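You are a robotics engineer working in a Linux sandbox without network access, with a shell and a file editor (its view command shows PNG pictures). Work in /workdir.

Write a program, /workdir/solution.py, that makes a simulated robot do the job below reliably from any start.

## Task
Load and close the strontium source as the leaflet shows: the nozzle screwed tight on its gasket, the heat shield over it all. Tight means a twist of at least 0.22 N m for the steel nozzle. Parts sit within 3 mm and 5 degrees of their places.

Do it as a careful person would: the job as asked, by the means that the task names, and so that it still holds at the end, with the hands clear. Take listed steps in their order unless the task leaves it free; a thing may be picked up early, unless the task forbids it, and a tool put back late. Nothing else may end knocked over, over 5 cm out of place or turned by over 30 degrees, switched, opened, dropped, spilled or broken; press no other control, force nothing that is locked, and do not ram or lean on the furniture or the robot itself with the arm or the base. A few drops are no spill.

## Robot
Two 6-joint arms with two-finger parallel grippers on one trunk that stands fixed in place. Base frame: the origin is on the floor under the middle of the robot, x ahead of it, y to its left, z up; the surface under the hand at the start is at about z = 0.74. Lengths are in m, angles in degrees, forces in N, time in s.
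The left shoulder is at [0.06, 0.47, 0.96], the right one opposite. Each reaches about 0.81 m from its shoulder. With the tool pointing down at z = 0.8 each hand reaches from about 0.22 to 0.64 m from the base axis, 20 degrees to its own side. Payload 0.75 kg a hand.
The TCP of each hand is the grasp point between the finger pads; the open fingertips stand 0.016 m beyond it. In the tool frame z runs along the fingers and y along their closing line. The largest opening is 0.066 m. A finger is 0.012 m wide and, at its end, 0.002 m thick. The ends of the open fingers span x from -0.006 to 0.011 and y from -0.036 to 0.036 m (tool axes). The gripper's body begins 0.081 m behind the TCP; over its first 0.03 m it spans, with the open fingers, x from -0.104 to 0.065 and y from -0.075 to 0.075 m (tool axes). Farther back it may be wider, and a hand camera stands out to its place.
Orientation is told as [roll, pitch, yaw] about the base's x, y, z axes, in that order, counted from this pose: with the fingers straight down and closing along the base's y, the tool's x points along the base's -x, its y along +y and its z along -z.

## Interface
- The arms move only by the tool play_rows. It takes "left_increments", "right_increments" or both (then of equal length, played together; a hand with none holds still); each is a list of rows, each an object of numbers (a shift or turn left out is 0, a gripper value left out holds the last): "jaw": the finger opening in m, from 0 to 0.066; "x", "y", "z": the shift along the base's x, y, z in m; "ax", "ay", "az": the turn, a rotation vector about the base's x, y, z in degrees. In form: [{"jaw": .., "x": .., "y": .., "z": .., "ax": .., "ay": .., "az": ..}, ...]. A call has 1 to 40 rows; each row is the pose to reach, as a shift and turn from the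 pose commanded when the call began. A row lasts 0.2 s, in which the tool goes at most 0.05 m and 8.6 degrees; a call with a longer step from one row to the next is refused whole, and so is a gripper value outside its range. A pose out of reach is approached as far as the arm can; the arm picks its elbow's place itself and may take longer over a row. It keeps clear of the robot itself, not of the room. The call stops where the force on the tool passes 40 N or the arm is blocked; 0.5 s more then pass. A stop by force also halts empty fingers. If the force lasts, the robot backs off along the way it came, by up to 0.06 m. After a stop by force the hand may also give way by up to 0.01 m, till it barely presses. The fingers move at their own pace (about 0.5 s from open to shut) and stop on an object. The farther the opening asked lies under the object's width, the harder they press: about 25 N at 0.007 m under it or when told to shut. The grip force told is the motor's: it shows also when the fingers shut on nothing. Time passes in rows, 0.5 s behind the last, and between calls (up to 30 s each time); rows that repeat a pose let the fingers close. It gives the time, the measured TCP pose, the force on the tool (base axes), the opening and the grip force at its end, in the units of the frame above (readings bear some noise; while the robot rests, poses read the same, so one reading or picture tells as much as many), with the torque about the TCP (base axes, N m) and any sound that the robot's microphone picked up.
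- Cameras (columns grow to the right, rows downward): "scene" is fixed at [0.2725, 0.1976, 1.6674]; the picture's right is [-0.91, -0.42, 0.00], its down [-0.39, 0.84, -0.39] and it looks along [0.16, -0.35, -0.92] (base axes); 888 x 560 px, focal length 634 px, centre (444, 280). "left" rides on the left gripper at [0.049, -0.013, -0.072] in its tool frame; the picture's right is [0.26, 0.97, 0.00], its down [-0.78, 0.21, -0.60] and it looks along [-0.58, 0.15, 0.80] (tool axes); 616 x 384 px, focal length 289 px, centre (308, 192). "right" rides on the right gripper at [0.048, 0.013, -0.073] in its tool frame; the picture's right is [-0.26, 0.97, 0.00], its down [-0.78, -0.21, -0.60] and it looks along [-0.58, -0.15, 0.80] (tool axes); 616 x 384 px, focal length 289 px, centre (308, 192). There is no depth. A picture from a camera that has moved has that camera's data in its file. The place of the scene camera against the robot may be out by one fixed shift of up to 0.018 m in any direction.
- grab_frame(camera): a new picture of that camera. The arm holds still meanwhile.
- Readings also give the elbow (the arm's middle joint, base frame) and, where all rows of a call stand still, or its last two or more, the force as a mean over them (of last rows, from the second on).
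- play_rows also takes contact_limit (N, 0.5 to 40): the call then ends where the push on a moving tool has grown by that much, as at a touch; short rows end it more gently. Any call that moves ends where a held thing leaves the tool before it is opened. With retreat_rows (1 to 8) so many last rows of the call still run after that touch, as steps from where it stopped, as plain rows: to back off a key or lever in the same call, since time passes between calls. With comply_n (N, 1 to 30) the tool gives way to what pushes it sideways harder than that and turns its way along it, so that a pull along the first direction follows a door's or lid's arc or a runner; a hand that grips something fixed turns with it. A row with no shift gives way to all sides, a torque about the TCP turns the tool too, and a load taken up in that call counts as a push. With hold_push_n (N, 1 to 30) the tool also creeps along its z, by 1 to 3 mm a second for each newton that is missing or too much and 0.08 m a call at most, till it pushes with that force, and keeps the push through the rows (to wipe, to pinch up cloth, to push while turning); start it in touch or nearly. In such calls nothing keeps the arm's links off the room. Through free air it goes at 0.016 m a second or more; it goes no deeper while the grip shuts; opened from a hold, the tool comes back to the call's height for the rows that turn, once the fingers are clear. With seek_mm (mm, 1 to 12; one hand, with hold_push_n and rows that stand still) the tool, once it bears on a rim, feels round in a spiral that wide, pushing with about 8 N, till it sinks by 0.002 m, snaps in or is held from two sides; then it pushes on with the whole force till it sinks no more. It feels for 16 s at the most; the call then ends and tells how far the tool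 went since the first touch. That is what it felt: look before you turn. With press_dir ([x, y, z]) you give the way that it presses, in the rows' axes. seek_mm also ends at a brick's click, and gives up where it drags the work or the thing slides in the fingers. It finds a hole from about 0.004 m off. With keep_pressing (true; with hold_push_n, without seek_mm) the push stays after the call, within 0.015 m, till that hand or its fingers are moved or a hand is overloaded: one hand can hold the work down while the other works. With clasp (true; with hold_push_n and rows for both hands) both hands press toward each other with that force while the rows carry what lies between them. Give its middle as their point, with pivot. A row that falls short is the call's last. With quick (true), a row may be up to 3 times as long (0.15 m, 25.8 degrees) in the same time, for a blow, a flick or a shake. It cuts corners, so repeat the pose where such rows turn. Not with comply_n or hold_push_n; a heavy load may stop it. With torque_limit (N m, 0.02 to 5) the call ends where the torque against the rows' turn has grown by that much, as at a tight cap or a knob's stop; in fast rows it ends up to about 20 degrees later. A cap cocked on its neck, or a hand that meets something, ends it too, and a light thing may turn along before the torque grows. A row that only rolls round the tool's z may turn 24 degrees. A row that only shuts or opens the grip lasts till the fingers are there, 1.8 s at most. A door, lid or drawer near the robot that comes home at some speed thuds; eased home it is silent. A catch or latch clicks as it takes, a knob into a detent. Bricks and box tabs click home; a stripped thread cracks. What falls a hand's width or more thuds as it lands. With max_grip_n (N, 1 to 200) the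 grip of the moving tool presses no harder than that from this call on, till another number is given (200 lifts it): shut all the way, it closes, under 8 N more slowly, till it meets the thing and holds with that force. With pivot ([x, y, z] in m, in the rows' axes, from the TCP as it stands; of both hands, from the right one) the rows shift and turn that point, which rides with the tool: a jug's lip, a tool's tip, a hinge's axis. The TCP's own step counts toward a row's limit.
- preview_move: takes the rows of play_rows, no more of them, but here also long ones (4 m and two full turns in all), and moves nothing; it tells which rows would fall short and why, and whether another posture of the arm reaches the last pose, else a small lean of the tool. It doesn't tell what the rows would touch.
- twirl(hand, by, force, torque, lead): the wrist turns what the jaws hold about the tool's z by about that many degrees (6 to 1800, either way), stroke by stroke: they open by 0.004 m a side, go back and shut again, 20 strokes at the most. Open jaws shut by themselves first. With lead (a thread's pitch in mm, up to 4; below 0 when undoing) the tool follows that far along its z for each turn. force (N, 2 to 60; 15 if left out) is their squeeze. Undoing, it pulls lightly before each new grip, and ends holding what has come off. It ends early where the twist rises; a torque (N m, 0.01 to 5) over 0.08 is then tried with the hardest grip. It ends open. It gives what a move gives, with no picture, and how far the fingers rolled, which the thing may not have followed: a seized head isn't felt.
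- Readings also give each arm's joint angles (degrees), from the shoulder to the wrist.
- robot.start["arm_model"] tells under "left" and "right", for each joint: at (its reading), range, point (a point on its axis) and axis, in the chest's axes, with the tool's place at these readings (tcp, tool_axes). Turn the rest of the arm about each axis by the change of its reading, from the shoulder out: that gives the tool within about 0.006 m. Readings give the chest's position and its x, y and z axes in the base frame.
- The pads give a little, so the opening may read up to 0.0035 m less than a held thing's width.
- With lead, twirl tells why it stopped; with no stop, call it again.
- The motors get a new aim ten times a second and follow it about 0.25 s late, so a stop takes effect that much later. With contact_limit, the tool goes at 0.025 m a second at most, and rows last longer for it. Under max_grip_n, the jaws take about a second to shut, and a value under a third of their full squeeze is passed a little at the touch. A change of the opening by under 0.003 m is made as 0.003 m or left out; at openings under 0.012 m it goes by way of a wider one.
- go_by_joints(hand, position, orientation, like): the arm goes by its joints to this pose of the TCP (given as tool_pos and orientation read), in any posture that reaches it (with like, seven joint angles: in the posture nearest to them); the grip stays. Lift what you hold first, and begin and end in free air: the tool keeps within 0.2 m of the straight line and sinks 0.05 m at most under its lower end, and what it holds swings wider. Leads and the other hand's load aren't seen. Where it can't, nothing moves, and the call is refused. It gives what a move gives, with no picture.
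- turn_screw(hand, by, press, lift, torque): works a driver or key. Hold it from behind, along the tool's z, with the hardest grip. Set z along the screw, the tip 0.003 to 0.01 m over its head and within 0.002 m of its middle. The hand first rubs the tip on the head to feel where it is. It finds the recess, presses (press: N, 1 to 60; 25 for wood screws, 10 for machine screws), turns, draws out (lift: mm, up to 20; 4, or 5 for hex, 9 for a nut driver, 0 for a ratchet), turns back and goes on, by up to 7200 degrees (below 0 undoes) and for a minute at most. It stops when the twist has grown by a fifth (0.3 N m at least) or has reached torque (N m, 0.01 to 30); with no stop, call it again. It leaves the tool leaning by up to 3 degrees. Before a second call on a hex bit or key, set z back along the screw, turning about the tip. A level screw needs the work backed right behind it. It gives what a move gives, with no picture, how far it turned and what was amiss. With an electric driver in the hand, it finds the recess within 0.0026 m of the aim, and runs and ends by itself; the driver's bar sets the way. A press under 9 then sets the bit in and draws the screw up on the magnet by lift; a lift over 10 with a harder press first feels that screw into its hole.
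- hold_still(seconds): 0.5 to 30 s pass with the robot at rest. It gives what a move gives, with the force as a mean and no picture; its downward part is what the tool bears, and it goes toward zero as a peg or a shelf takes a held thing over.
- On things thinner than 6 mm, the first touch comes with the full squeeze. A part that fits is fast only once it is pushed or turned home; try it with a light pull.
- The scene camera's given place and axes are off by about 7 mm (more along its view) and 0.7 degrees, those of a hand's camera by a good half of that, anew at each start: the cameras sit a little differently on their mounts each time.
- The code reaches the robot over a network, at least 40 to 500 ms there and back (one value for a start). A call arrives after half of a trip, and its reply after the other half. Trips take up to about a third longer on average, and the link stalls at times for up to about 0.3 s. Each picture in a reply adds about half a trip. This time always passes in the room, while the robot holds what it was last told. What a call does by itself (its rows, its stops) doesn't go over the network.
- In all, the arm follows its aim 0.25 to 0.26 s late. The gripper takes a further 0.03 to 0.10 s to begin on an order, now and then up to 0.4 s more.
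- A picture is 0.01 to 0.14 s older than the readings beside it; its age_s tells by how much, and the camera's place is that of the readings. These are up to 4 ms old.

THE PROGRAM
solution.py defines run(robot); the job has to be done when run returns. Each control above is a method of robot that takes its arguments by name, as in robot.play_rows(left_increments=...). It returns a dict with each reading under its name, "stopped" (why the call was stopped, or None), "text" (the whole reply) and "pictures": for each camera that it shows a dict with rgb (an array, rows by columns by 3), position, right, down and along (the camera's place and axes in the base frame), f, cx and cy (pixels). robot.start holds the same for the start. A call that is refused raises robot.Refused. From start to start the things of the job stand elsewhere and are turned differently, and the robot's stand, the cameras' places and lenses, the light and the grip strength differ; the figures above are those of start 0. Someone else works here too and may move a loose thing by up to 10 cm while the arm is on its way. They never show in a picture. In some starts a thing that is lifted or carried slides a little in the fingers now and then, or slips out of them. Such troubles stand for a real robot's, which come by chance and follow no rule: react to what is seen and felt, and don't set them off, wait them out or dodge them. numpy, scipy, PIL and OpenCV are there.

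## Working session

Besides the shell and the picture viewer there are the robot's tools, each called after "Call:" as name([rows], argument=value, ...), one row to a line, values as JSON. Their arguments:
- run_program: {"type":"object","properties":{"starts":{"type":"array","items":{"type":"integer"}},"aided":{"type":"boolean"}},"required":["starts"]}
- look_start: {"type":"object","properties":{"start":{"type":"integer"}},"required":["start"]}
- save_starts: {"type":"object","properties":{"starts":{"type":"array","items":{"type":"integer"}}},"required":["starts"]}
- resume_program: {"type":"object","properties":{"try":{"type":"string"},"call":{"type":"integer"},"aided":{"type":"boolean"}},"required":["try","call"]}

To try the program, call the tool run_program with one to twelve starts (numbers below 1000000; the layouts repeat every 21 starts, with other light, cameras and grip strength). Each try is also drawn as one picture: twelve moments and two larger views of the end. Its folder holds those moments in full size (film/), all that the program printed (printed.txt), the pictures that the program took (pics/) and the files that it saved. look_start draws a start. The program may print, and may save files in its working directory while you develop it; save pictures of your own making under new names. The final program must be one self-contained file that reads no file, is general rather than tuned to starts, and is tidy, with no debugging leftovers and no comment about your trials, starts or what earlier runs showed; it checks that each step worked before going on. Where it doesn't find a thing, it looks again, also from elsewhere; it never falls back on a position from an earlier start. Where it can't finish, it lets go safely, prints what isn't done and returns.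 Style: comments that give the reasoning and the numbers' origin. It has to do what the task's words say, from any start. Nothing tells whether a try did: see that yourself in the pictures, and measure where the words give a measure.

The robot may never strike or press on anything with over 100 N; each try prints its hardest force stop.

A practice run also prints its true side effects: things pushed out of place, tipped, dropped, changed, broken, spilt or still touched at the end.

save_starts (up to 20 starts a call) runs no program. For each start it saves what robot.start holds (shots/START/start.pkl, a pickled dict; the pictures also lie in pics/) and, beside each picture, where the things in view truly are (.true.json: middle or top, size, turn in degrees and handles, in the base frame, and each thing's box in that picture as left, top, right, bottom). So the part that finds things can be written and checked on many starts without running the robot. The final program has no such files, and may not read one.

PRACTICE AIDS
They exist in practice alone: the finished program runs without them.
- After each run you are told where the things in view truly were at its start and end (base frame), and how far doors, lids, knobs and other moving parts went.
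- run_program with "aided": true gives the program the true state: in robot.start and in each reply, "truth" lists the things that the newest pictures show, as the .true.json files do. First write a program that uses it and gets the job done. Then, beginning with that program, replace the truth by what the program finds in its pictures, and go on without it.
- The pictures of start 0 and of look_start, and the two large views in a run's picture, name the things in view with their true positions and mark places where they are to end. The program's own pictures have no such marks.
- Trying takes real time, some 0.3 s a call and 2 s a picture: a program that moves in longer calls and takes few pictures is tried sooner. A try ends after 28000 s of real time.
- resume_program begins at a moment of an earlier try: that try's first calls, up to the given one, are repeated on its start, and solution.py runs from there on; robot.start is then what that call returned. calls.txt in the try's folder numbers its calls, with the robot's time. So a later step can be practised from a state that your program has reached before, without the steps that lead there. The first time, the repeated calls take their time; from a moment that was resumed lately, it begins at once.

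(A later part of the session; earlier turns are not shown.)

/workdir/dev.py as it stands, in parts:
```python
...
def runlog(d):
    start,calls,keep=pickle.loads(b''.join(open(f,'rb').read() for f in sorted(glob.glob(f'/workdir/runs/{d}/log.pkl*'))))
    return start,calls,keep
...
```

View /workdir/tmp/a.png

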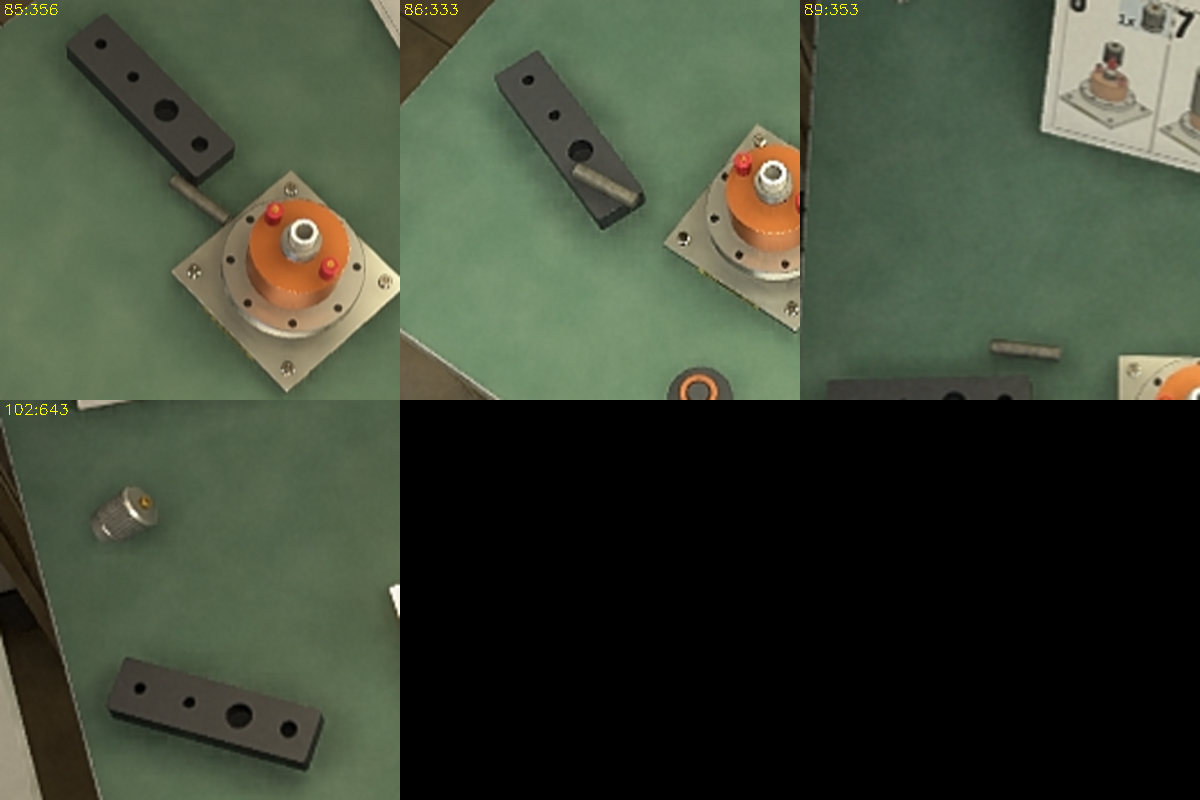

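```bash
cd /workdir/tmp; python3 - <<'E'
from rp import *
s,c,K=runlog('023_start102');last=None
for i in range(390,len(c)):
    T=[t for t in c[i][2].get('truth',[]) if t['name']=='steel nozzle']
    if T and str(T[0]['centre'])!=last: last=str(T[0]['centre']);print(i+1,c[i][2].get('time'),{k:T[0][k] for k in('centre','foot_top_z','tilt','yaw')})
E
awk '/DROP nozzle/{f=1} f' ../runs/023_start102/log.txt | grep -E "DROP|survey noz|sight|TROUBLE" | cut -c1-135 | head -12; for s in 85 86 89 101 102 103 104 90 87; do echo "== $s"; grep -E -A400 "DROP [a-z]" ../runs/023_start$s/log.txt | grep -E "DROP|put down|in the way|plan .*(cost [1-9][0-9]|inf)|at grasp|TROUBLE [^s]" | awk '/DROP/{n=0} n++<7' | cut -c1-110 | grep -v "at grasp" | head -9; done
```

```text
391 794.4 {'centre': [0.332, 0.088, 0.758], 'foot_top_z': [0.734, 0.781], 'tilt': 90, 'yaw': -177.0}
395 801.4 {'centre': [0.334, 0.088, 0.757], 'foot_top_z': [0.734, 0.781], 'tilt': 90, 'yaw': -177.0}
396 803.4 {'centre': [0.332, 0.09, 0.776], 'foot_top_z': [0.752, 0.799], 'tilt': 90, 'yaw': -177.0}
397 805.1 {'centre': [0.33, 0.09, 0.8], 'foot_top_z': [0.777, 0.824], 'tilt': 90, 'yaw': -176.0}
399 807.5 {'centre': [0.33, 0.122, 0.741], 'foot_top_z': [0.719, 0.763], 'tilt': 180, 'yaw': 121.0}
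400 808.7 {'centre': [0.331, 0.122, 0.741], 'foot_top_z': [0.719, 0.763], 'tilt': 180, 'yaw': 121.0}
401 811.2 {'centre': [0.333, 0.123, 0.74], 'foot_top_z': [0.718, 0.762], 'tilt': 180, 'yaw': 121.0}
402 816.8 {'centre': [0.337, 0.126, 0.74], 'foot_top_z': [0.718, 0.762], 'tilt': 180, 'yaw': 121.0}
403 817.8 {'centre': [0.338, 0.127, 0.74], 'foot_top_z': [0.718, 0.762], 'tilt': 180, 'yaw': 121.0}
404 822.7 {'centre': [0.341, 0.129, 0.74], 'foot_top_z': [0.718, 0.762], 'tilt': 180, 'yaw': 121.0}
405 828.5 {'centre': [0.345, 0.131, 0.74], 'foot_top_z': [0.718, 0.762], 'tilt': 180, 'yaw': 121.0}
408 834.1 {'centre': [0.35, 0.132, 0.74], 'foot_top_z': [0.718, 0.762], 'tilt': 180, 'yaw': 121.0}
409 839.9 {'centre': [0.353, 0.135, 0.741], 'foot_top_z': [0.719, 0.763], 'tilt': 180, 'yaw': 121.0}
410 None {'centre': [0.354, 0.135, 0.739], 'foot_top_z': [0.717, 0.762], 'tilt': 180, 'yaw': 121.0}
411 846.8 {'centre': [0.357, 0.137, 0.74], 'foot_top_z': [0.718, 0.762], 'tilt': 180, 'yaw': 121.0}
412 None {'centre': [0.357, 0.137, 0.741], 'foot_top_z': [0.719, 0.763], 'tilt': 180, 'yaw': 121.0}
413 852.1 {'centre': [0.361, 0.138, 0.74], 'foot_top_z': [0.718, 0.762], 'tilt': 180, 'yaw': 121.0}
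414 None {'centre': [0.361, 0.138, 0.741], 'foot_top_z': [0.719, 0.763], 'tilt': 180, 'yaw': 121.0}
415 860.5 {'centre': [0.366, 0.143, 0.74], 'foot_top_z': [0.718, 0.762], 'tilt': 180, 'yaw': 121.0}
417 867.1 {'centre': [0.369, 0.146, 0.74], 'foot_top_z': [0.718, 0.762], 'tilt': 180, 'yaw': 121.0}
419 874.7 {'centre': [0.374, 0.149, 0.741], 'foot_top_z': [0.719, 0.763], 'tilt': 180, 'yaw': 121.0}
420 None {'centre': [0.374, 0.149, 0.74], 'foot_top_z': [0.718, 0.762], 'tilt': 180, 'yaw': 121.0}
421 880.8 {'centre': [0.379, 0.149, 0.74], 'foot_top_z': [0.718, 0.762], 'tilt': 180, 'yaw': 121.0}
422 884.0 {'centre': [0.381, 0.15, 0.74], 'foot_top_z': [0.718, 0.762], 'tilt': 180, 'yaw': 121.0}
424 887.6 {'centre': [0.383, 0.151, 0.74], 'foot_top_z': [0.718, 0.762], 'tilt': 180, 'yaw': 121.0}
425 893.7 {'centre': [0.387, 0.153, 0.74], 'foot_top_z': [0.718, 0.762], 'tilt': 180, 'yaw': 121.0}
426 None {'centre': [0.387, 0.153, 0.741], 'foot_top_z': [0.719, 0.763], 'tilt': 180, 'yaw': 121.0}
427 898.0 {'centre': [0.39, 0.155, 0.741], 'foot_top_z': [0.719, 0.763], 'tilt': 180, 'yaw': 121.0}
428 902.5 {'centre': [0.392, 0.156, 0.74], 'foot_top_z': [0.718, 0.762], 'tilt': 180, 'yaw': 121.0}
430 907.2 {'centre': [0.396, 0.159, 0.741], 'foot_top_z': [0.719, 0.763], 'tilt': 180, 'yaw': 121.0}
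431 913.4 {'centre': [0.402, 0.162, 0.741], 'foot_top_z': [0.719, 0.763], 'tilt': 180, 'yaw': 121.0}
432 None {'centre': [0.402, 0.162, 0.74], 'foot_top_z': [0.718, 0.762], 'tilt': 180, 'yaw': 121.0}
433 918.8 {'centre': [0.406, 0.164, 0.741], 'foot_top_z': [0.719, 0.763], 'tilt': 180, 'yaw': 121.0}
434 922.1 {'centre': [0.408, 0.165, 0.74], 'foot_top_z': [0.718, 0.762], 'tilt': 180, 'yaw': 121.0}
435 None {'centre': [0.408, 0.166, 0.741], 'foot_top_z': [0.719, 0.763], 'tilt': 180, 'yaw': 121.0}
436 925.6 {'centre': [0.411, 0.166, 0.741], 'foot_top_z': [0.719, 0.763], 'tilt': 180, 'yaw': 121.0}
437 933.8 {'centre': [0.418, 0.17, 0.741], 'foot_top_z': [0.719, 0.763], 'tilt': 180, 'yaw': 121.0}
439 940.8 {'centre': [0.423, 0.173, 0.74], 'foot_top_z': [0.718, 0.762], 'tilt': 180, 'yaw': 121.0}
440 945.6 {'centre': [0.426, 0.176, 0.74], 'foot_top_z': [0.718, 0.762], 'tilt': 180, 'yaw': 121.0}
442 950.3 {'centre': [0.429, 0.178, 0.741], 'foot_top_z': [0.719, 0.763], 'tilt': 180, 'yaw': 121.0}
443 959.5 {'centre': [0.434, 0.182, 0.74], 'foot_top_z': [0.718, 0.762], 'tilt': 180, 'yaw': 121.0}
444 None {'centre': [0.434, 0.182, 0.741], 'foot_top_z': [0.719, 0.763], 'tilt': 180, 'yaw': 121.0}
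445 961.5 {'centre': [0.437, 0.181, 0.74], 'foot_top_z': [0.718, 0.762], 'tilt': 180, 'yaw': 121.0}
447 965.2 {'centre': [0.438, 0.182, 0.74], 'foot_top_z': [0.718, 0.762], 'tilt': 180, 'yaw': 121.0}
448 970.9 {'centre': [0.444, 0.185, 0.741], 'foot_top_z': [0.719, 0.763], 'tilt': 180, 'yaw': 121.0}
449 975.8 {'centre': [0.448, 0.186, 0.741], 'foot_top_z': [0.719, 0.763], 'tilt': 180, 'yaw': 121.0}
450 981.5 {'centre': [0.453, 0.191, 0.741], 'foot_top_z': [0.719, 0.763], 'tilt': 180, 'yaw': 121.0}
451 None {'centre': [0.453, 0.191, 0.74], 'foot_top_z': [0.718, 0.762], 'tilt': 180, 'yaw': 121.0}
452 None {'centre': [0.453, 0.192, 0.741], 'foot_top_z': [0.719, 0.763], 'tilt': 180, 'yaw': 121.0}
453 987.0 {'centre': [0.456, 0.195, 0.74], 'foot_top_z': [0.718, 0.762], 'tilt': 180, 'yaw': 121.0}
454 992.7 {'centre': [0.46, 0.197, 0.741], 'foot_top_z': [0.719, 0.763], 'tilt': 180, 'yaw': 121.0}
456 999.5 {'centre': [0.464, 0.2, 0.741], 'foot_top_z': [0.719, 0.763], 'tilt': 180, 'yaw': 121.0}
457 None {'centre': [0.464, 0.2, 0.74], 'foot_top_z': [0.718, 0.762], 'tilt': 180, 'yaw': 121.0}
458 1004.9 {'centre': [0.468, 0.201, 0.74], 'foot_top_z': [0.718, 0.762], 'tilt': 180, 'yaw': 121.0}
459 None {'centre': [0.468, 0.201, 0.741], 'foot_top_z': [0.719, 0.763], 'tilt': 180, 'yaw': 121.0}
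460 1013.3 {'centre': [0.473, 0.203, 0.74], 'foot_top_z': [0.718, 0.762], 'tilt': 180, 'yaw': 121.0}
462 1020.1 {'centre': [0.478, 0.206, 0.741], 'foot_top_z': [0.719, 0.763], 'tilt': 180, 'yaw': 121.0}
463 None {'centre': [0.478, 0.206, 0.74], 'foot_top_z': [0.718, 0.762], 'tilt': 180, 'yaw': 121.0}
464 1028.5 {'centre': [0.483, 0.209, 0.741], 'foot_top_z': [0.719, 0.763], 'tilt': 180, 'yaw': 121.0}
465 None {'centre': [0.484, 0.209, 0.741], 'foot_top_z': [0.719, 0.763], 'tilt': 180, 'yaw': 121.0}
466 1038.6 {'centre': [0.49, 0.214, 0.74], 'foot_top_z': [0.718, 0.762], 'tilt': 180, 'yaw': 121.0}
467 1041.9 {'centre': [0.493, 0.216, 0.741], 'foot_top_z': [0.719, 0.763], 'tilt': 180, 'yaw': 121.0}
468 None {'centre': [0.493, 0.216, 0.74], 'foot_top_z': [0.718, 0.762], 'tilt': 180, 'yaw': 121.0}
469 1045.5 {'centre': [0.495, 0.218, 0.741], 'foot_top_z': [0.719, 0.763], 'tilt': 180, 'yaw': 121.0}
470 1052.4 {'centre': [0.5, 0.219, 0.74], 'foot_top_z': [0.718, 0.762], 'tilt': 180, 'yaw': 121.0}
472 1058.1 {'centre': [0.504, 0.221, 0.74], 'foot_top_z': [0.718, 0.762], 'tilt': 180, 'yaw': 121.0}
473 1062.6 {'centre': [0.508, 0.222, 0.741], 'foot_top_z': [0.719, 0.763], 'tilt': 180, 'yaw': 121.0}
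474 None {'centre': [0.508, 0.221, 0.74], 'foot_top_z': [0.718, 0.762], 'tilt': 180, 'yaw': 121.0}
475 1067.3 {'centre': [0.511, 0.224, 0.741], 'foot_top_z': [0.719, 0.763], 'tilt': 180, 'yaw': 121.0}
476 1074.4 {'centre': [0.516, 0.227, 0.74], 'foot_top_z': [0.718, 0.762], 'tilt': 180, 'yaw': 121.0}
477 None {'centre': [0.517, 0.227, 0.74], 'foot_top_z': [0.718, 0.762], 'tilt': 180, 'yaw': 121.0}
478 1079.9 {'centre': [0.521, 0.228, 0.74], 'foot_top_z': [0.718, 0.762], 'tilt': 180, 'yaw': 121.0}
479 1083.2 {'centre': [0.522, 0.229, 0.74], 'foot_top_z': [0.718, 0.762], 'tilt': 180, 'yaw': 121.0}
481 1086.7 {'centre': [0.525, 0.231, 0.74], 'foot_top_z': [0.718, 0.762], 'tilt': 180, 'yaw': 121.0}
482 1095.0 {'centre': [0.531, 0.232, 0.74], 'foot_top_z': [0.718, 0.762], 'tilt': 180, 'yaw': 121.0}
484 1101.8 {'centre': [0.535, 0.233, 0.74], 'foot_top_z': [0.718, 0.762], 'tilt': 180, 'yaw': 121.0}
485 1106.6 {'centre': [0.538, 0.235, 0.74], 'foot_top_z': [0.718, 0.762], 'tilt': 180, 'yaw': 121.0}
486 None {'centre': [0.538, 0.235, 0.741], 'foot_top_z': [0.719, 0.763], 'tilt': 180, 'yaw': 121.0}
487 1111.4 {'centre': [0.542, 0.236, 0.741], 'foot_top_z': [0.719, 0.763], 'tilt': 180, 'yaw': 121.0}
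488 1120.3 {'centre': [0.547, 0.237, 0.74], 'foot_top_z': [0.718, 0.762], 'tilt': 180, 'yaw': 121.0}
489 None {'centre': [0.547, 0.237, 0.741], 'foot_top_z': [0.719, 0.763], 'tilt': 180, 'yaw': 121.0}
490 1122.3 {'centre': [0.548, 0.237, 0.74], 'foot_top_z': [0.718, 0.762], 'tilt': 180, 'yaw': 121.0}
491 1123.3 {'centre': [0.549, 0.238, 0.741], 'foot_top_z': [0.719, 0.763], 'tilt': 180, 'yaw': 121.0}
492 1126.0 {'centre': [0.551, 0.239, 0.74], 'foot_top_z': [0.718, 0.762], 'tilt': 180, 'yaw': 121.0}
493 1131.5 {'centre': [0.554, 0.242, 0.741], 'foot_top_z': [0.719, 0.763], 'tilt': 180, 'yaw': 121.0}
494 1136.3 {'centre': [0.557, 0.243, 0.74], 'foot_top_z': [0.718, 0.762], 'tilt': 180, 'yaw': 121.0}
495 1142.6 {'centre': [0.561, 0.245, 0.741], 'foot_top_z': [0.719, 0.763], 'tilt': 180, 'yaw': 121.0}
496 None {'centre': [0.56, 0.245, 0.74], 'foot_top_z': [0.718, 0.762], 'tilt': 180, 'yaw': 121.0}
497 None {'centre': [0.56, 0.245, 0.741], 'foot_top_z': [0.719, 0.763], 'tilt': 180, 'yaw': 121.0}
498 1148.1 {'centre': [0.563, 0.249, 0.74], 'foot_top_z': [0.718, 0.762], 'tilt': 180, 'yaw': 121.0}
499 1153.8 {'centre': [0.566, 0.249, 0.741], 'foot_top_z': [0.719, 0.763], 'tilt': 180, 'yaw': 121.0}
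500 None {'centre': [0.567, 0.249, 0.741], 'foot_top_z': [0.719, 0.763], 'tilt': 180, 'yaw': 121.0}
501 1160.6 {'centre': [0.57, 0.251, 0.74], 'foot_top_z': [0.718, 0.762], 'tilt': 180, 'yaw': 121.0}
503 1166.0 {'centre': [0.572, 0.251, 0.74], 'foot_top_z': [0.718, 0.762], 'tilt': 180, 'yaw': 121.0}
505 1173.4 {'centre': [0.577, 0.254, 0.74], 'foot_top_z': [0.718, 0.762], 'tilt': 180, 'yaw': 121.0}
507 1179.3 {'centre': [0.58, 0.257, 0.741], 'foot_top_z': [0.719, 0.763], 'tilt': 180, 'yaw': 121.0}
508 None {'centre': [0.58, 0.257, 0.74], 'foot_top_z': [0.718, 0.762], 'tilt': 180, 'yaw': 121.0}
509 1187.5 {'centre': [0.585, 0.26, 0.74], 'foot_top_z': [0.718, 0.762], 'tilt': 180, 'yaw': 121.0}
511 1194.3 {'centre': [0.589, 0.262, 0.74], 'foot_top_z': [0.718, 0.762], 'tilt': 180, 'yaw': 121.0}
512 1197.6 {'centre': [0.591, 0.263, 0.741], 'foot_top_z': [0.719, 0.763], 'tilt': 180, 'yaw': 121.0}
513 None {'centre': [0.592, 0.263, 0.741], 'foot_top_z': [0.719, 0.763], 'tilt': 180, 'yaw': 121.0}
514 1201.1 {'centre': [0.595, 0.263, 0.739], 'foot_top_z': [0.717, 0.761], 'tilt': 180, 'yaw': 121.0}
515 1208.0 {'centre': [0.599, 0.266, 0.739], 'foot_top_z': [0.717, 0.761], 'tilt': 180, 'yaw': 121.0}
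516 None {'centre': [0.599, 0.265, 0.741], 'foot_top_z': [0.719, 0.763], 'tilt': 180, 'yaw': 121.0}
517 1213.6 {'centre': [0.603, 0.266, 0.74], 'foot_top_z': [0.718, 0.762], 'tilt': 180, 'yaw': 121.0}
518 1218.1 {'centre': [0.606, 0.269, 0.74], 'foot_top_z': [0.718, 0.762], 'tilt': 180, 'yaw': 121.0}
520 1222.8 {'centre': [0.61, 0.27, 0.741], 'foot_top_z': [0.719, 0.763], 'tilt': 180, 'yaw': 121.0}
521 1230.1 {'centre': [0.616, 0.273, 0.74], 'foot_top_z': [0.718, 0.762], 'tilt': 180, 'yaw': 121.0}
523 1236.2 {'centre': [0.621, 0.274, 0.74], 'foot_top_z': [0.718, 0.762], 'tilt': 180, 'yaw': 121.0}
524 1239.4 {'centre': [0.623, 0.275, 0.741], 'foot_top_z': [0.719, 0.763], 'tilt': 180, 'yaw': 121.0}
525 None {'centre': [0.623, 0.276, 0.74], 'foot_top_z': [0.718, 0.762], 'tilt': 180, 'yaw': 121.0}
526 1243.0 {'centre': [0.626, 0.277, 0.741], 'foot_top_z': [0.719, 0.763], 'tilt': 180, 'yaw': 121.0}
527 1250.7 {'centre': [0.631, 0.279, 0.74], 'foot_top_z': [0.718, 0.762], 'tilt': 180, 'yaw': 121.0}
529 1257.3 {'centre': [0.635, 0.28, 0.74], 'foot_top_z': [0.718, 0.762], 'tilt': 180, 'yaw': 121.0}
530 1261.9 {'centre': [0.639, 0.282, 0.74], 'foot_top_z': [0.718, 0.762], 'tilt': 180, 'yaw': 121.0}
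532 1266.7 {'centre': [0.642, 0.282, 0.741], 'foot_top_z': [0.719, 0.763], 'tilt': 180, 'yaw': 121.0}
533 1275.4 {'centre': [0.648, 0.285, 0.74], 'foot_top_z': [0.718, 0.762], 'tilt': 180, 'yaw': 121.0}
534 None {'centre': [0.648, 0.286, 0.74], 'foot_top_z': [0.718, 0.762], 'tilt': 180, 'yaw': 121.0}
535 1277.3 {'centre': [0.649, 0.286, 0.741], 'foot_top_z': [0.719, 0.763], 'tilt': 180, 'yaw': 121.0}
536 1278.3 {'centre': [0.651, 0.286, 0.741], 'foot_top_z': [0.719, 0.763], 'tilt': 180, 'yaw': 121.0}
537 1281.0 {'centre': [0.653, 0.287, 0.741], 'foot_top_z': [0.719, 0.763], 'tilt': 180, 'yaw': 121.0}
538 1286.8 {'centre': [0.657, 0.289, 0.74], 'foot_top_z': [0.718, 0.763], 'tilt': 180, 'yaw': 121.0}
539 1291.6 {'centre': [0.658, 0.291, 0.74], 'foot_top_z': [0.718, 0.762], 'tilt': 180, 'yaw': 121.0}
540 1297.5 {'centre': [0.662, 0.292, 0.74], 'foot_top_z': [0.718, 0.762], 'tilt': 180, 'yaw': 121.0}
542 None {'centre': [0.662, 0.293, 0.74], 'foot_top_z': [0.718, 0.762], 'tilt': 180, 'yaw': 121.0}
543 1302.8 {'centre': [0.666, 0.294, 0.74], 'foot_top_z': [0.718, 0.762], 'tilt': 180, 'yaw': 121.0}
544 1308.5 {'centre': [0.671, 0.295, 0.74], 'foot_top_z': [0.718, 0.762], 'tilt': 180, 'yaw': 121.0}
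546 1315.8 {'centre': [0.676, 0.296, 0.741], 'foot_top_z': [0.719, 0.763], 'tilt': 180, 'yaw': 121.0}
547 None {'centre': [0.676, 0.296, 0.74], 'foot_top_z': [0.718, 0.762], 'tilt': 180, 'yaw': 121.0}
548 1321.6 {'centre': [0.679, 0.3, 0.74], 'foot_top_z': [0.718, 0.762], 'tilt': 180, 'yaw': 121.0}
549 None {'centre': [0.68, 0.3, 0.741], 'foot_top_z': [0.719, 0.763], 'tilt': 180, 'yaw': 121.0}
550 1330.0 {'centre': [0.686, 0.302, 0.741], 'foot_top_z': [0.719, 0.763], 'tilt': 180, 'yaw': 121.0}
551 None {'centre': [0.685, 0.302, 0.74], 'foot_top_z': [0.718, 0.762], 'tilt': 180, 'yaw': 121.0}
552 1336.3 {'centre': [0.689, 0.304, 0.74], 'foot_top_z': [0.718, 0.762], 'tilt': 180, 'yaw': 121.0}
554 1344.4 {'centre': [0.694, 0.307, 0.741], 'foot_top_z': [0.719, 0.763], 'tilt': 180, 'yaw': 121.0}
556 1350.6 {'centre': [0.698, 0.31, 0.74], 'foot_top_z': [0.718, 0.762], 'tilt': 180, 'yaw': 121.0}
557 1353.9 {'centre': [0.702, 0.311, 0.741], 'foot_top_z': [0.719, 0.763], 'tilt': 180, 'yaw': 121.0}
559 1357.4 {'centre': [0.704, 0.314, 0.74], 'foot_top_z': [0.718, 0.762], 'tilt': 180, 'yaw': 121.0}
560 1366.0 {'centre': [0.708, 0.316, 0.74], 'foot_top_z': [0.718, 0.762], 'tilt': 180, 'yaw': 121.0}
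561 None {'centre': [0.709, 0.316, 0.74], 'foot_top_z': [0.718, 0.762], 'tilt': 180, 'yaw': 121.0}
562 1372.5 {'centre': [0.714, 0.318, 0.741], 'foot_top_z': [0.719, 0.763], 'tilt': 180, 'yaw': 121.0}
563 1377.0 {'centre': [0.716, 0.318, 0.74], 'foot_top_z': [0.718, 0.762], 'tilt': 180, 'yaw': 121.0}
564 None {'centre': [0.717, 0.317, 0.74], 'foot_top_z': [0.718, 0.762], 'tilt': 180, 'yaw': 121.0}
565 1381.8 {'centre': [0.72, 0.319, 0.741], 'foot_top_z': [0.719, 0.763], 'tilt': 180, 'yaw': 121.0}
566 1387.8 {'centre': [0.724, 0.321, 0.74], 'foot_top_z': [0.718, 0.762], 'tilt': 180, 'yaw': 121.0}
568 1392.6 {'centre': [0.727, 0.322, 0.74], 'foot_top_z': [0.718, 0.762], 'tilt': 180, 'yaw': 121.0}
569 1395.6 {'centre': [0.729, 0.323, 0.741], 'foot_top_z': [0.719, 0.763], 'tilt': 180, 'yaw': 121.0}
570 None {'centre': [0.729, 0.324, 0.74], 'foot_top_z': [0.718, 0.762], 'tilt': 180, 'yaw': 121.0}
571 1399.1 {'centre': [0.731, 0.325, 0.741], 'foot_top_z': [0.719, 0.763], 'tilt': 180, 'yaw': 121.0}
572 1406.8 {'centre': [0.735, 0.327, 0.74], 'foot_top_z': [0.718, 0.762], 'tilt': 180, 'yaw': 121.0}
573 None {'centre': [0.735, 0.327, 0.741], 'foot_top_z': [0.719, 0.763], 'tilt': 180, 'yaw': 121.0}
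574 1413.1 {'centre': [0.739, 0.329, 0.741], 'foot_top_z': [0.719, 0.763], 'tilt': 180, 'yaw': 121.0}
575 1417.8 {'centre': [0.742, 0.332, 0.741], 'foot_top_z': [0.719, 0.763], 'tilt': 180, 'yaw': 121.0}
577 1422.5 {'centre': [0.745, 0.332, 0.741], 'foot_top_z': [0.719, 0.763], 'tilt': 180, 'yaw': 121.0}
578 1429.3 {'centre': [0.749, 0.335, 0.74], 'foot_top_z': [0.718, 0.762], 'tilt': 180, 'yaw': 121.0}
580 1431.4 {'centre': [0.751, 0.335, 0.741], 'foot_top_z': [0.719, 0.763], 'tilt': 180, 'yaw': 121.0}
581 1432.5 {'centre': [0.752, 0.335, 0.74], 'foot_top_z': [0.718, 0.762], 'tilt': 180, 'yaw': 121.0}
582 1435.1 {'centre': [0.754, 0.336, 0.74], 'foot_top_z': [0.718, 0.762], 'tilt': 180, 'yaw': 121.0}
583 1438.9 {'centre': [0.757, 0.338, 0.74], 'foot_top_z': [0.718, 0.762], 'tilt': 180, 'yaw': 121.0}
584 1443.7 {'centre': [0.76, 0.338, 0.741], 'foot_top_z': [0.719, 0.763], 'tilt': 180, 'yaw': 121.0}
585 1449.8 {'centre': [0.763, 0.342, 0.741], 'foot_top_z': [0.719, 0.763], 'tilt': 180, 'yaw': 121.0}
587 None {'centre': [0.764, 0.342, 0.74], 'foot_top_z': [0.718, 0.762], 'tilt': 180, 'yaw': 121.0}
588 1455.3 {'centre': [0.768, 0.344, 0.741], 'foot_top_z': [0.719, 0.763], 'tilt': 180, 'yaw': 121.0}
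589 1461.2 {'centre': [0.77, 0.348, 0.74], 'foot_top_z': [0.718, 0.762], 'tilt': 180, 'yaw': 121.0}
590 None {'centre': [0.77, 0.348, 0.741], 'foot_top_z': [0.719, 0.763], 'tilt': 180, 'yaw': 121.0}
591 1470.4 {'centre': [0.776, 0.351, 0.741], 'foot_top_z': [0.719, 0.763], 'tilt': 180, 'yaw': 121.0}
592 None {'centre': [0.776, 0.351, 0.74], 'foot_top_z': [0.718, 0.762], 'tilt': 180, 'yaw': 121.0}
593 1477.2 {'centre': [0.781, 0.353, 0.74], 'foot_top_z': [0.718, 0.762], 'tilt': 180, 'yaw': 121.0}
595 1485.8 {'centre': [0.787, 0.355, 0.744], 'foot_top_z': [0.722, 0.766], 'tilt': 180, 'yaw': 121.0}
597 1491.6 {'centre': [0.748, 0.337, 0.743], 'foot_top_z': [0.712, 0.774], 'tilt': 56, 'yaw': 156.0}
599 1499.5 {'centre': [0.746, 0.338, 0.743], 'foot_top_z': [0.712, 0.774], 'tilt': 56, 'yaw': 158.0}
601 1505.7 {'centre': [0.745, 0.339, 0.743], 'foot_top_z': [0.712, 0.774], 'tilt': 56, 'yaw': 160.0}
602 1508.8 {'centre': [0.744, 0.339, 0.743], 'foot_top_z': [0.712, 0.774], 'tilt': 56, 'yaw': 160.0}
604 1512.3 {'centre': [0.744, 0.34, 0.743], 'foot_top_z': [0.712, 0.774], 'tilt': 56, 'yaw': 161.0}
605 1520.6 {'centre': [0.742, 0.341, 0.743], 'foot_top_z': [0.712, 0.774], 'tilt': 56, 'yaw': 163.0}
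607 1527.1 {'centre': [0.74, 0.342, 0.743], 'foot_top_z': [0.712, 0.774], 'tilt': 56, 'yaw': 165.0}
608 1531.3 {'centre': [0.739, 0.342, 0.743], 'foot_top_z': [0.712, 0.774], 'tilt': 56, 'yaw': 166.0}
610 1536.1 {'centre': [0.738, 0.343, 0.743], 'foot_top_z': [0.712, 0.774], 'tilt': 56, 'yaw': 167.0}
611 1542.6 {'centre': [0.736, 0.344, 0.743], 'foot_top_z': [0.712, 0.774], 'tilt': 56, 'yaw': 168.0}
613 1547.6 {'centre': [0.735, 0.344, 0.743], 'foot_top_z': [0.712, 0.774], 'tilt': 56, 'yaw': 170.0}
614 1550.9 {'centre': [0.734, 0.344, 0.743], 'foot_top_z': [0.712, 0.774], 'tilt': 56, 'yaw': 170.0}
616 1554.5 {'centre': [0.734, 0.345, 0.743], 'foot_top_z': [0.712, 0.774], 'tilt': 56, 'yaw': 171.0}
617 1562.0 {'centre': [0.732, 0.346, 0.743], 'foot_top_z': [0.712, 0.774], 'tilt': 56, 'yaw': 173.0}
619 1568.5 {'centre': [0.73, 0.346, 0.743], 'foot_top_z': [0.712, 0.774], 'tilt': 56, 'yaw': 175.0}
620 1573.0 {'centre': [0.729, 0.346, 0.743], 'foot_top_z': [0.712, 0.774], 'tilt': 56, 'yaw': 176.0}
622 1577.7 {'centre': [0.728, 0.347, 0.743], 'foot_top_z': [0.712, 0.774], 'tilt': 56, 'yaw': 177.0}
623 1586.9 {'centre': [0.725, 0.347, 0.743], 'foot_top_z': [0.712, 0.774], 'tilt': 56, 'yaw': 179.0}
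625 1588.8 {'centre': [0.725, 0.348, 0.743], 'foot_top_z': [0.712, 0.774], 'tilt': 56, 'yaw': 180.0}
626 1589.9 {'centre': [0.724, 0.348, 0.743], 'foot_top_z': [0.712, 0.774], 'tilt': 56, 'yaw': -180.0}
628 1598.1 {'centre': [0.722, 0.348, 0.743], 'foot_top_z': [0.712, 0.774], 'tilt': 56, 'yaw': -178.0}
629 1603.0 {'centre': [0.721, 0.348, 0.743], 'foot_top_z': [0.712, 0.774], 'tilt': 56, 'yaw': -177.0}
630 1608.8 {'centre': [0.719, 0.349, 0.743], 'foot_top_z': [0.712, 0.774], 'tilt': 56, 'yaw': -175.0}
633 1614.3 {'centre': [0.718, 0.349, 0.743], 'foot_top_z': [0.712, 0.774], 'tilt': 56, 'yaw': -174.0}
634 1620.0 {'centre': [0.716, 0.349, 0.743], 'foot_top_z': [0.712, 0.774], 'tilt': 56, 'yaw': -172.0}
636 1627.7 {'centre': [0.714, 0.349, 0.743], 'foot_top_z': [0.712, 0.774], 'tilt': 56, 'yaw': -171.0}
638 1633.9 {'centre': [0.712, 0.349, 0.743], 'foot_top_z': [0.712, 0.774], 'tilt': 56, 'yaw': -169.0}
640 1642.3 {'centre': [0.71, 0.349, 0.743], 'foot_top_z': [0.712, 0.774], 'tilt': 56, 'yaw': -167.0}
642 1649.1 {'centre': [0.708, 0.349, 0.743], 'foot_top_z': [0.712, 0.774], 'tilt': 56, 'yaw': -165.0}
644 1657.4 {'centre': [0.706, 0.349, 0.743], 'foot_top_z': [0.712, 0.774], 'tilt': 56, 'yaw': -163.0}
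646 1663.5 {'centre': [0.704, 0.349, 0.743], 'foot_top_z': [0.712, 0.774], 'tilt': 56, 'yaw': -162.0}
647 1666.6 {'centre': [0.703, 0.349, 0.743], 'foot_top_z': [0.712, 0.774], 'tilt': 56, 'yaw': -161.0}
650 1675.7 {'centre': [0.701, 0.348, 0.743], 'foot_top_z': [0.712, 0.774], 'tilt': 56, 'yaw': -159.0}
652 1680.2 {'centre': [0.7, 0.348, 0.743], 'foot_top_z': [0.712, 0.774], 'tilt': 56, 'yaw': -158.0}
653 1684.6 {'centre': [0.699, 0.348, 0.743], 'foot_top_z': [0.712, 0.774], 'tilt': 56, 'yaw': -157.0}
654 None {'centre': [0.698, 0.348, 0.743], 'foot_top_z': [0.712, 0.774], 'tilt': 56, 'yaw': -157.0}
655 1689.3 {'centre': [0.697, 0.348, 0.743], 'foot_top_z': [0.712, 0.774], 'tilt': 56, 'yaw': -156.0}
656 1695.6 {'centre': [0.696, 0.347, 0.743], 'foot_top_z': [0.712, 0.774], 'tilt': 56, 'yaw': -154.0}
657 None {'centre': [0.695, 0.347, 0.743], 'foot_top_z': [0.712, 0.774], 'tilt': 56, 'yaw': -154.0}
658 1700.5 {'centre': [0.694, 0.347, 0.743], 'foot_top_z': [0.712, 0.774], 'tilt': 56, 'yaw': -153.0}
659 1703.8 {'centre': [0.693, 0.347, 0.743], 'foot_top_z': [0.712, 0.774], 'tilt': 56, 'yaw': -152.0}
661 1707.3 {'centre': [0.692, 0.347, 0.743], 'foot_top_z': [0.712, 0.774], 'tilt': 56, 'yaw': -151.0}
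662 1714.2 {'centre': [0.691, 0.346, 0.743], 'foot_top_z': [0.712, 0.774], 'tilt': 56, 'yaw': -149.0}
664 1719.7 {'centre': [0.689, 0.346, 0.743], 'foot_top_z': [0.712, 0.774], 'tilt': 56, 'yaw': -148.0}
665 1724.3 {'centre': [0.688, 0.345, 0.743], 'foot_top_z': [0.712, 0.774], 'tilt': 56, 'yaw': -147.0}
667 1729.1 {'centre': [0.687, 0.345, 0.743], 'foot_top_z': [0.712, 0.774], 'tilt': 56, 'yaw': -146.0}
668 1735.6 {'centre': [0.685, 0.344, 0.743], 'foot_top_z': [0.712, 0.774], 'tilt': 56, 'yaw': -144.0}
672 1741.3 {'centre': [0.684, 0.343, 0.743], 'foot_top_z': [0.712, 0.774], 'tilt': 56, 'yaw': -143.0}
673 1744.8 {'centre': [0.683, 0.343, 0.743], 'foot_top_z': [0.712, 0.774], 'tilt': 56, 'yaw': -142.0}
674 1749.6 {'centre': [0.682, 0.342, 0.743], 'foot_top_z': [0.712, 0.774], 'tilt': 56, 'yaw': -141.0}
675 1755.4 {'centre': [0.68, 0.342, 0.743], 'foot_top_z': [0.712, 0.774], 'tilt': 56, 'yaw': -139.0}
678 1760.8 {'centre': [0.679, 0.341, 0.743], 'foot_top_z': [0.712, 0.774], 'tilt': 56, 'yaw': -138.0}
679 1766.6 {'centre': [0.678, 0.34, 0.743], 'foot_top_z': [0.712, 0.774], 'tilt': 56, 'yaw': -137.0}
681 1774.0 {'centre': [0.676, 0.339, 0.743], 'foot_top_z': [0.712, 0.774], 'tilt': 56, 'yaw': -135.0}
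683 1779.8 {'centre': [0.674, 0.338, 0.743], 'foot_top_z': [0.712, 0.774], 'tilt': 56, 'yaw': -133.0}
685 1788.0 {'centre': [0.672, 0.337, 0.743], 'foot_top_z': [0.712, 0.774], 'tilt': 56, 'yaw': -131.0}
687 1794.7 {'centre': [0.671, 0.336, 0.743], 'foot_top_z': [0.712, 0.774], 'tilt': 56, 'yaw': -130.0}
689 1802.6 {'centre': [0.669, 0.334, 0.743], 'foot_top_z': [0.712, 0.774], 'tilt': 56, 'yaw': -128.0}
691 1808.2 {'centre': [0.668, 0.333, 0.743], 'foot_top_z': [0.712, 0.774], 'tilt': 56, 'yaw': -126.0}
692 1811.5 {'centre': [0.667, 0.333, 0.743], 'foot_top_z': [0.712, 0.774], 'tilt': 56, 'yaw': -126.0}
694 1815.0 {'centre': [0.667, 0.332, 0.743], 'foot_top_z': [0.712, 0.774], 'tilt': 56, 'yaw': -125.0}
695 1821.8 {'centre': [0.666, 0.331, 0.743], 'foot_top_z': [0.712, 0.774], 'tilt': 56, 'yaw': -123.0}
697 1827.5 {'centre': [0.665, 0.33, 0.743], 'foot_top_z': [0.712, 0.774], 'tilt': 56, 'yaw': -122.0}
698 1832.0 {'centre': [0.664, 0.329, 0.743], 'foot_top_z': [0.712, 0.774], 'tilt': 56, 'yaw': -121.0}
700 1836.7 {'centre': [0.663, 0.328, 0.743], 'foot_top_z': [0.712, 0.774], 'tilt': 56, 'yaw': -120.0}
701 1843.2 {'centre': [0.662, 0.327, 0.743], 'foot_top_z': [0.712, 0.774], 'tilt': 56, 'yaw': -118.0}
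703 1848.3 {'centre': [0.661, 0.326, 0.743], 'foot_top_z': [0.712, 0.774], 'tilt': 56, 'yaw': -117.0}
704 1851.5 {'centre': [0.66, 0.325, 0.743], 'foot_top_z': [0.712, 0.774], 'tilt': 56, 'yaw': -116.0}
706 1855.0 {'centre': [0.66, 0.324, 0.743], 'foot_top_z': [0.712, 0.774], 'tilt': 56, 'yaw': -115.0}
707 1863.2 {'centre': [0.658, 0.323, 0.743], 'foot_top_z': [0.712, 0.774], 'tilt': 56, 'yaw': -113.0}
709 1869.9 {'centre': [0.657, 0.321, 0.743], 'foot_top_z': [0.712, 0.774], 'tilt': 56, 'yaw': -112.0}
710 1874.4 {'centre': [0.657, 0.32, 0.743], 'foot_top_z': [0.712, 0.774], 'tilt': 56, 'yaw': -111.0}
712 1879.1 {'centre': [0.656, 0.319, 0.743], 'foot_top_z': [0.712, 0.774], 'tilt': 56, 'yaw': -109.0}
713 1885.3 {'centre': [0.655, 0.318, 0.743], 'foot_top_z': [0.712, 0.774], 'tilt': 56, 'yaw': -108.0}
715 1887.2 {'centre': [0.655, 0.317, 0.743], 'foot_top_z': [0.712, 0.774], 'tilt': 56, 'yaw': -107.0}
717 1891.0 {'centre': [0.654, 0.316, 0.743], 'foot_top_z': [0.712, 0.774], 'tilt': 56, 'yaw': -107.0}
718 1894.9 {'centre': [0.654, 0.315, 0.743], 'foot_top_z': [0.712, 0.774], 'tilt': 56, 'yaw': -106.0}
[397] DROP nozzle 0 [0.3228 0.0693 0.8006]
[398] TROUBLE staged drop of the nozzle
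[410]    survey nozzle [340. 136. 740.] tilt 0 score 0.64
[412]    sight nozzle score 0.37 share 0.38 [ 8.5  4.6 17.8]
[414]    survey nozzle [543. -53. 757.] tilt 90 score 0.33
[416]    sight nozzle score 0.34 share 0.33 [-19.1  13.4   0.7]
[418]    survey nozzle [378. 161. 757.] tilt 90 score 0.36
[420]    sight nozzle score 0.33 share 0.40 [ -6.3   2.3 -17.8]
[424]    survey nozzle [270. 364. 757.] tilt 90 score 0.26
[426]    sight nozzle score 0.34 share 0.54 [32.2 24.9  0.1]
[430]    survey nozzle [379. 158. 757.] tilt 90 score 0.38
[432]    sight nozzle score 0.34 share 0.34 [12.1  8.3 -0.2]
== 85
[104] DROP second heater 0.6755275972350185 [0.4643 0.043  0.8211]
[209] DROP slug 0.6343510416428393 [0.4741 0.0179 0.8746]
[255] TROUBLE the slug is not to be found
[300] TROUBLE the slug is not to be found
[345] TROUBLE the slug is not to be found
[390] TROUBLE the slug is not to be found
[435] TROUBLE the slug is not to be found
== 86
[90] DROP second heater 0.3390846260713175 [0.5496 0.1791 0.8083]
[217] DROP slug 0 [0.4189 0.2866 0.7839]
[252]    plan slug right 68 cost 20.3
[258]    plan slug right -75 cost 25.5
[264]    plan slug right 105 cost inf
[266]    plan slug right 60 cost 17.6
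[268]    plan slug right 98 cost inf
[271]    plan slug right 60 cost 18.4
== 89
[134] DROP crucible 0 [0.4295 0.1219 0.7775]
[205] DROP slug 0 [0.4938 0.0629 0.7853]
[252] TROUBLE the slug is not to be found
[288]    plan slug right 52 cost 10.6
[290]    plan slug right 60 cost 13.1
[292]    plan slug right 68 cost 22.1
[295]    plan slug right 60 cost 11.9
[298] TROUBLE the slug does not keep its place
== 101
[93] DROP second heater 0 [ 0.4149 -0.1655  0.7761]
[255] DROP gasket 0.4632543748784977 [ 0.3985 -0.0525  0.8643]
[309]    plan nozzle right 82 cost 16.7
[311]    plan nozzle right 82 cost 16.9
== 102
[124] DROP crucible 0 [0.6406 0.1452 0.7835]
[244]    plan gasket left 38 cost 10.9
[246]    plan gasket left 38 cost 10.6
[254] DROP gasket 0.6805166124575099 [0.4976 0.0811 0.8979]
[289]    plan gasket left 7 cost 10.5
[293] TROUBLE the gasket is not to be found
[397] DROP nozzle 0 [0.3228 0.0693 0.8006]
[414]    plan nozzle left -68 cost 26.4
[424]    plan nozzle left 98 cost 24.5
== 103
[154] DROP crucible 0.3753299565406213 [ 0.3843 -0.1172  0.8269]
[308] DROP nozzle 0 [ 0.5091 -0.237   0.7765]
== 104
[93] DROP second heater 0 [0.4571 0.1477 0.7824]
[206] DROP slug 0 [0.4189 0.2097 0.7885]
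[272] DROP gasket 0 [ 0.3188 -0.0052  0.7989]
== 90
[230] DROP gasket 0 [ 0.3014 -0.0928  0.8034]
[283]    plan nozzle right 82 cost 19.0
[285]    plan nozzle right 82 cost 18.6
== 87
[199] DROP slug 0 [0.3927 0.0768 0.7864]
[303]    plan nozzle right 90 cost 16.7
[305]    plan nozzle right 90 cost 16.8
```

```bash
cd /workdir && ls && wc -l src/*.py && cat build.sh && cat src/z_main.py src/hook.py src/z_drop_head.txt
```

```text
__pycache__
build.sh
dev.py
fake.py
lib0.py
mkres.py
pics
runs
shots
solution.py
src
start0
tmp
   171 src/a_geom.py
   228 src/b_arm.py
   373 src/c_vision.py
    52 src/d_calib.py
   399 src/e_parts.py
   242 src/f_room.py
   179 src/g_plan.py
   562 src/h_job.py
    32 src/hook.py
    29 src/z_drop.py
    54 src/z_exp1.py
    35 src/z_exp2.py
    34 src/z_exp3.py
    32 src/z_exp4.py
    26 src/z_exp5.py
    26 src/z_exp6.py
    31 src/z_exp7.py
    13 src/z_main.py
    44 src/z_res.py
  2562 total
#!/bin/sh
cd /workdir; cat src/[a-y]_*.py src/$1.py src/hook.py > solution.py; python3 -c "import ast;ast.parse(open('solution.py').read())"


def run(robot):
    job = Job(robot)
    try:
        job.begin()
        for part in (*job.heaters, job.crucible, job.slug):
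            job.install(part)
        job.seal()
        job.install(job.shield)
    except Trouble as trouble:
        print("Giving up: %s." % trouble)
    job.leave()

import pickle as _pk,traceback as _tb
_L=[];_K=[];_CALLS=[]
np.set_printoptions(suppress=True,precision=4,linewidth=200)
def LOG(*a): _L.append('[%d] '%len(_CALLS)+' '.join(str(x) for x in a))
def KEEP(tag,v,extra=None):
    _K.append(dict(tag=tag,extra=extra,call=len(_CALLS),**({} if v is None else dict(pose=v.pose,arm=v.arm.name if v.arm else None,joints=getattr(v,'joints',None),width=getattr(v,'width',None),tool=getattr(v,'tool',None)))))
def SNAP(J):
    return _pk.dumps(dict(arms=[dict({k:v for k,v in vars(a).items() if k in('zero','aim','adrift','jaw','mount','given_mount','hold','home')},fr=vars(a.friction),part=a.part and a.part.name) for a in J.arms],
      parts=[{k:v for k,v in vars(p).items() if k in('pose','score','not_at','handled','rests')} for p in J.parts],source=J.room.source,leaflet=J.room.leaflet,stands={p.name:v for p,v in J.room.stands.items()},err=J.scene_error,seated=[p.name for p in J.seated]))
def TRUE(part,pose,source):
    T=[t for c in _CALLS[-2:] for t in c[2].get('truth',[]) if t['name'].endswith(part.name.split()[-1]) and 'centre' in t]
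    if not T: return None
    c=carry(pose,part.length/2*UP);t=min(T[::-1],key=lambda t:round(norm(np.array(t['centre'])-c),2))
    return 'c %s z %s tilt %s yaw %s minus fit %s'%(t['centre'],t.get('foot_top_z'),t.get('tilt'),t.get('yaw'),((np.array(t['centre'])-c)/MM).round(1))
class _Spy:
    def __init__(s,r): s._r=r;s.start=r.start;s.Refused=r.Refused
    def __getattr__(s,n):
        f=getattr(s._r,n)
        def g(**k):
            o=f(**k)
            q=dict(o)
            if 'pictures' in q: q['pictures']={c:{**p,'rgb':cv2.imencode('.png',p['rgb'])[1]} for c,p in q['pictures'].items()}
            _CALLS.append((n,k,q));return o
        return g
_run=run
def run(robot):
    try: _run(_Spy(robot))
    except Exception: print(_tb.format_exc()[-200:]);LOG(_tb.format_exc())
    finally:
        open('log.txt','w').write('\n'.join(_L)+'\n');b=_pk.dumps((robot.start,_CALLS,_K))
        for i in range(0,len(b),15000000): open('log.pkl'+('.%d'%(i//15000000) if i else ''),'wb').write(memoryview(b)[i:i+15000000])

_pick=Job.pick_up
def _pick_up(self,part,arm,tool,hold):
    if not hasattr(self,'_drops'):
        rng=np.random.default_rng(int(abs(sum(self.robot.start['left_joint angles'])*1000+self.robot.start['pictures']['scene']['position'][0]*1e5)))
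        self._drops={n:(0 if rng.random()<.6 else rng.uniform(.2,.7)) for n,p in (('second heater',.45),('crucible',.45),('slug',.6),('gasket',.7),('nozzle',.25)) if rng.random()<p}
        LOG('DROPS',self._drops)
    _pick(self,part,arm,tool,hold)
    if part.name in self._drops:
        mode=self._drops.pop(part.name);seat=self.seat_of(part);t=plan_seating(self.room,arm,part,hold,seat)[1]
        path=mode and t is not None and self.room.route(arm,arm.joints_for(shifted(t,(seat.clear+.025-(t@hold)[2,3])*UP)))
        if path: arm.follow(path[:max(2,int(len(path)*mode))],rest=0)
        LOG('DROP',part.name,mode,(arm.pose@hold)[:3,3])
        arm.set_jaw(arm.width+0.006)
        raise Trouble('staged drop of the '+part.name)
Job.pick_up=_pick_up
```

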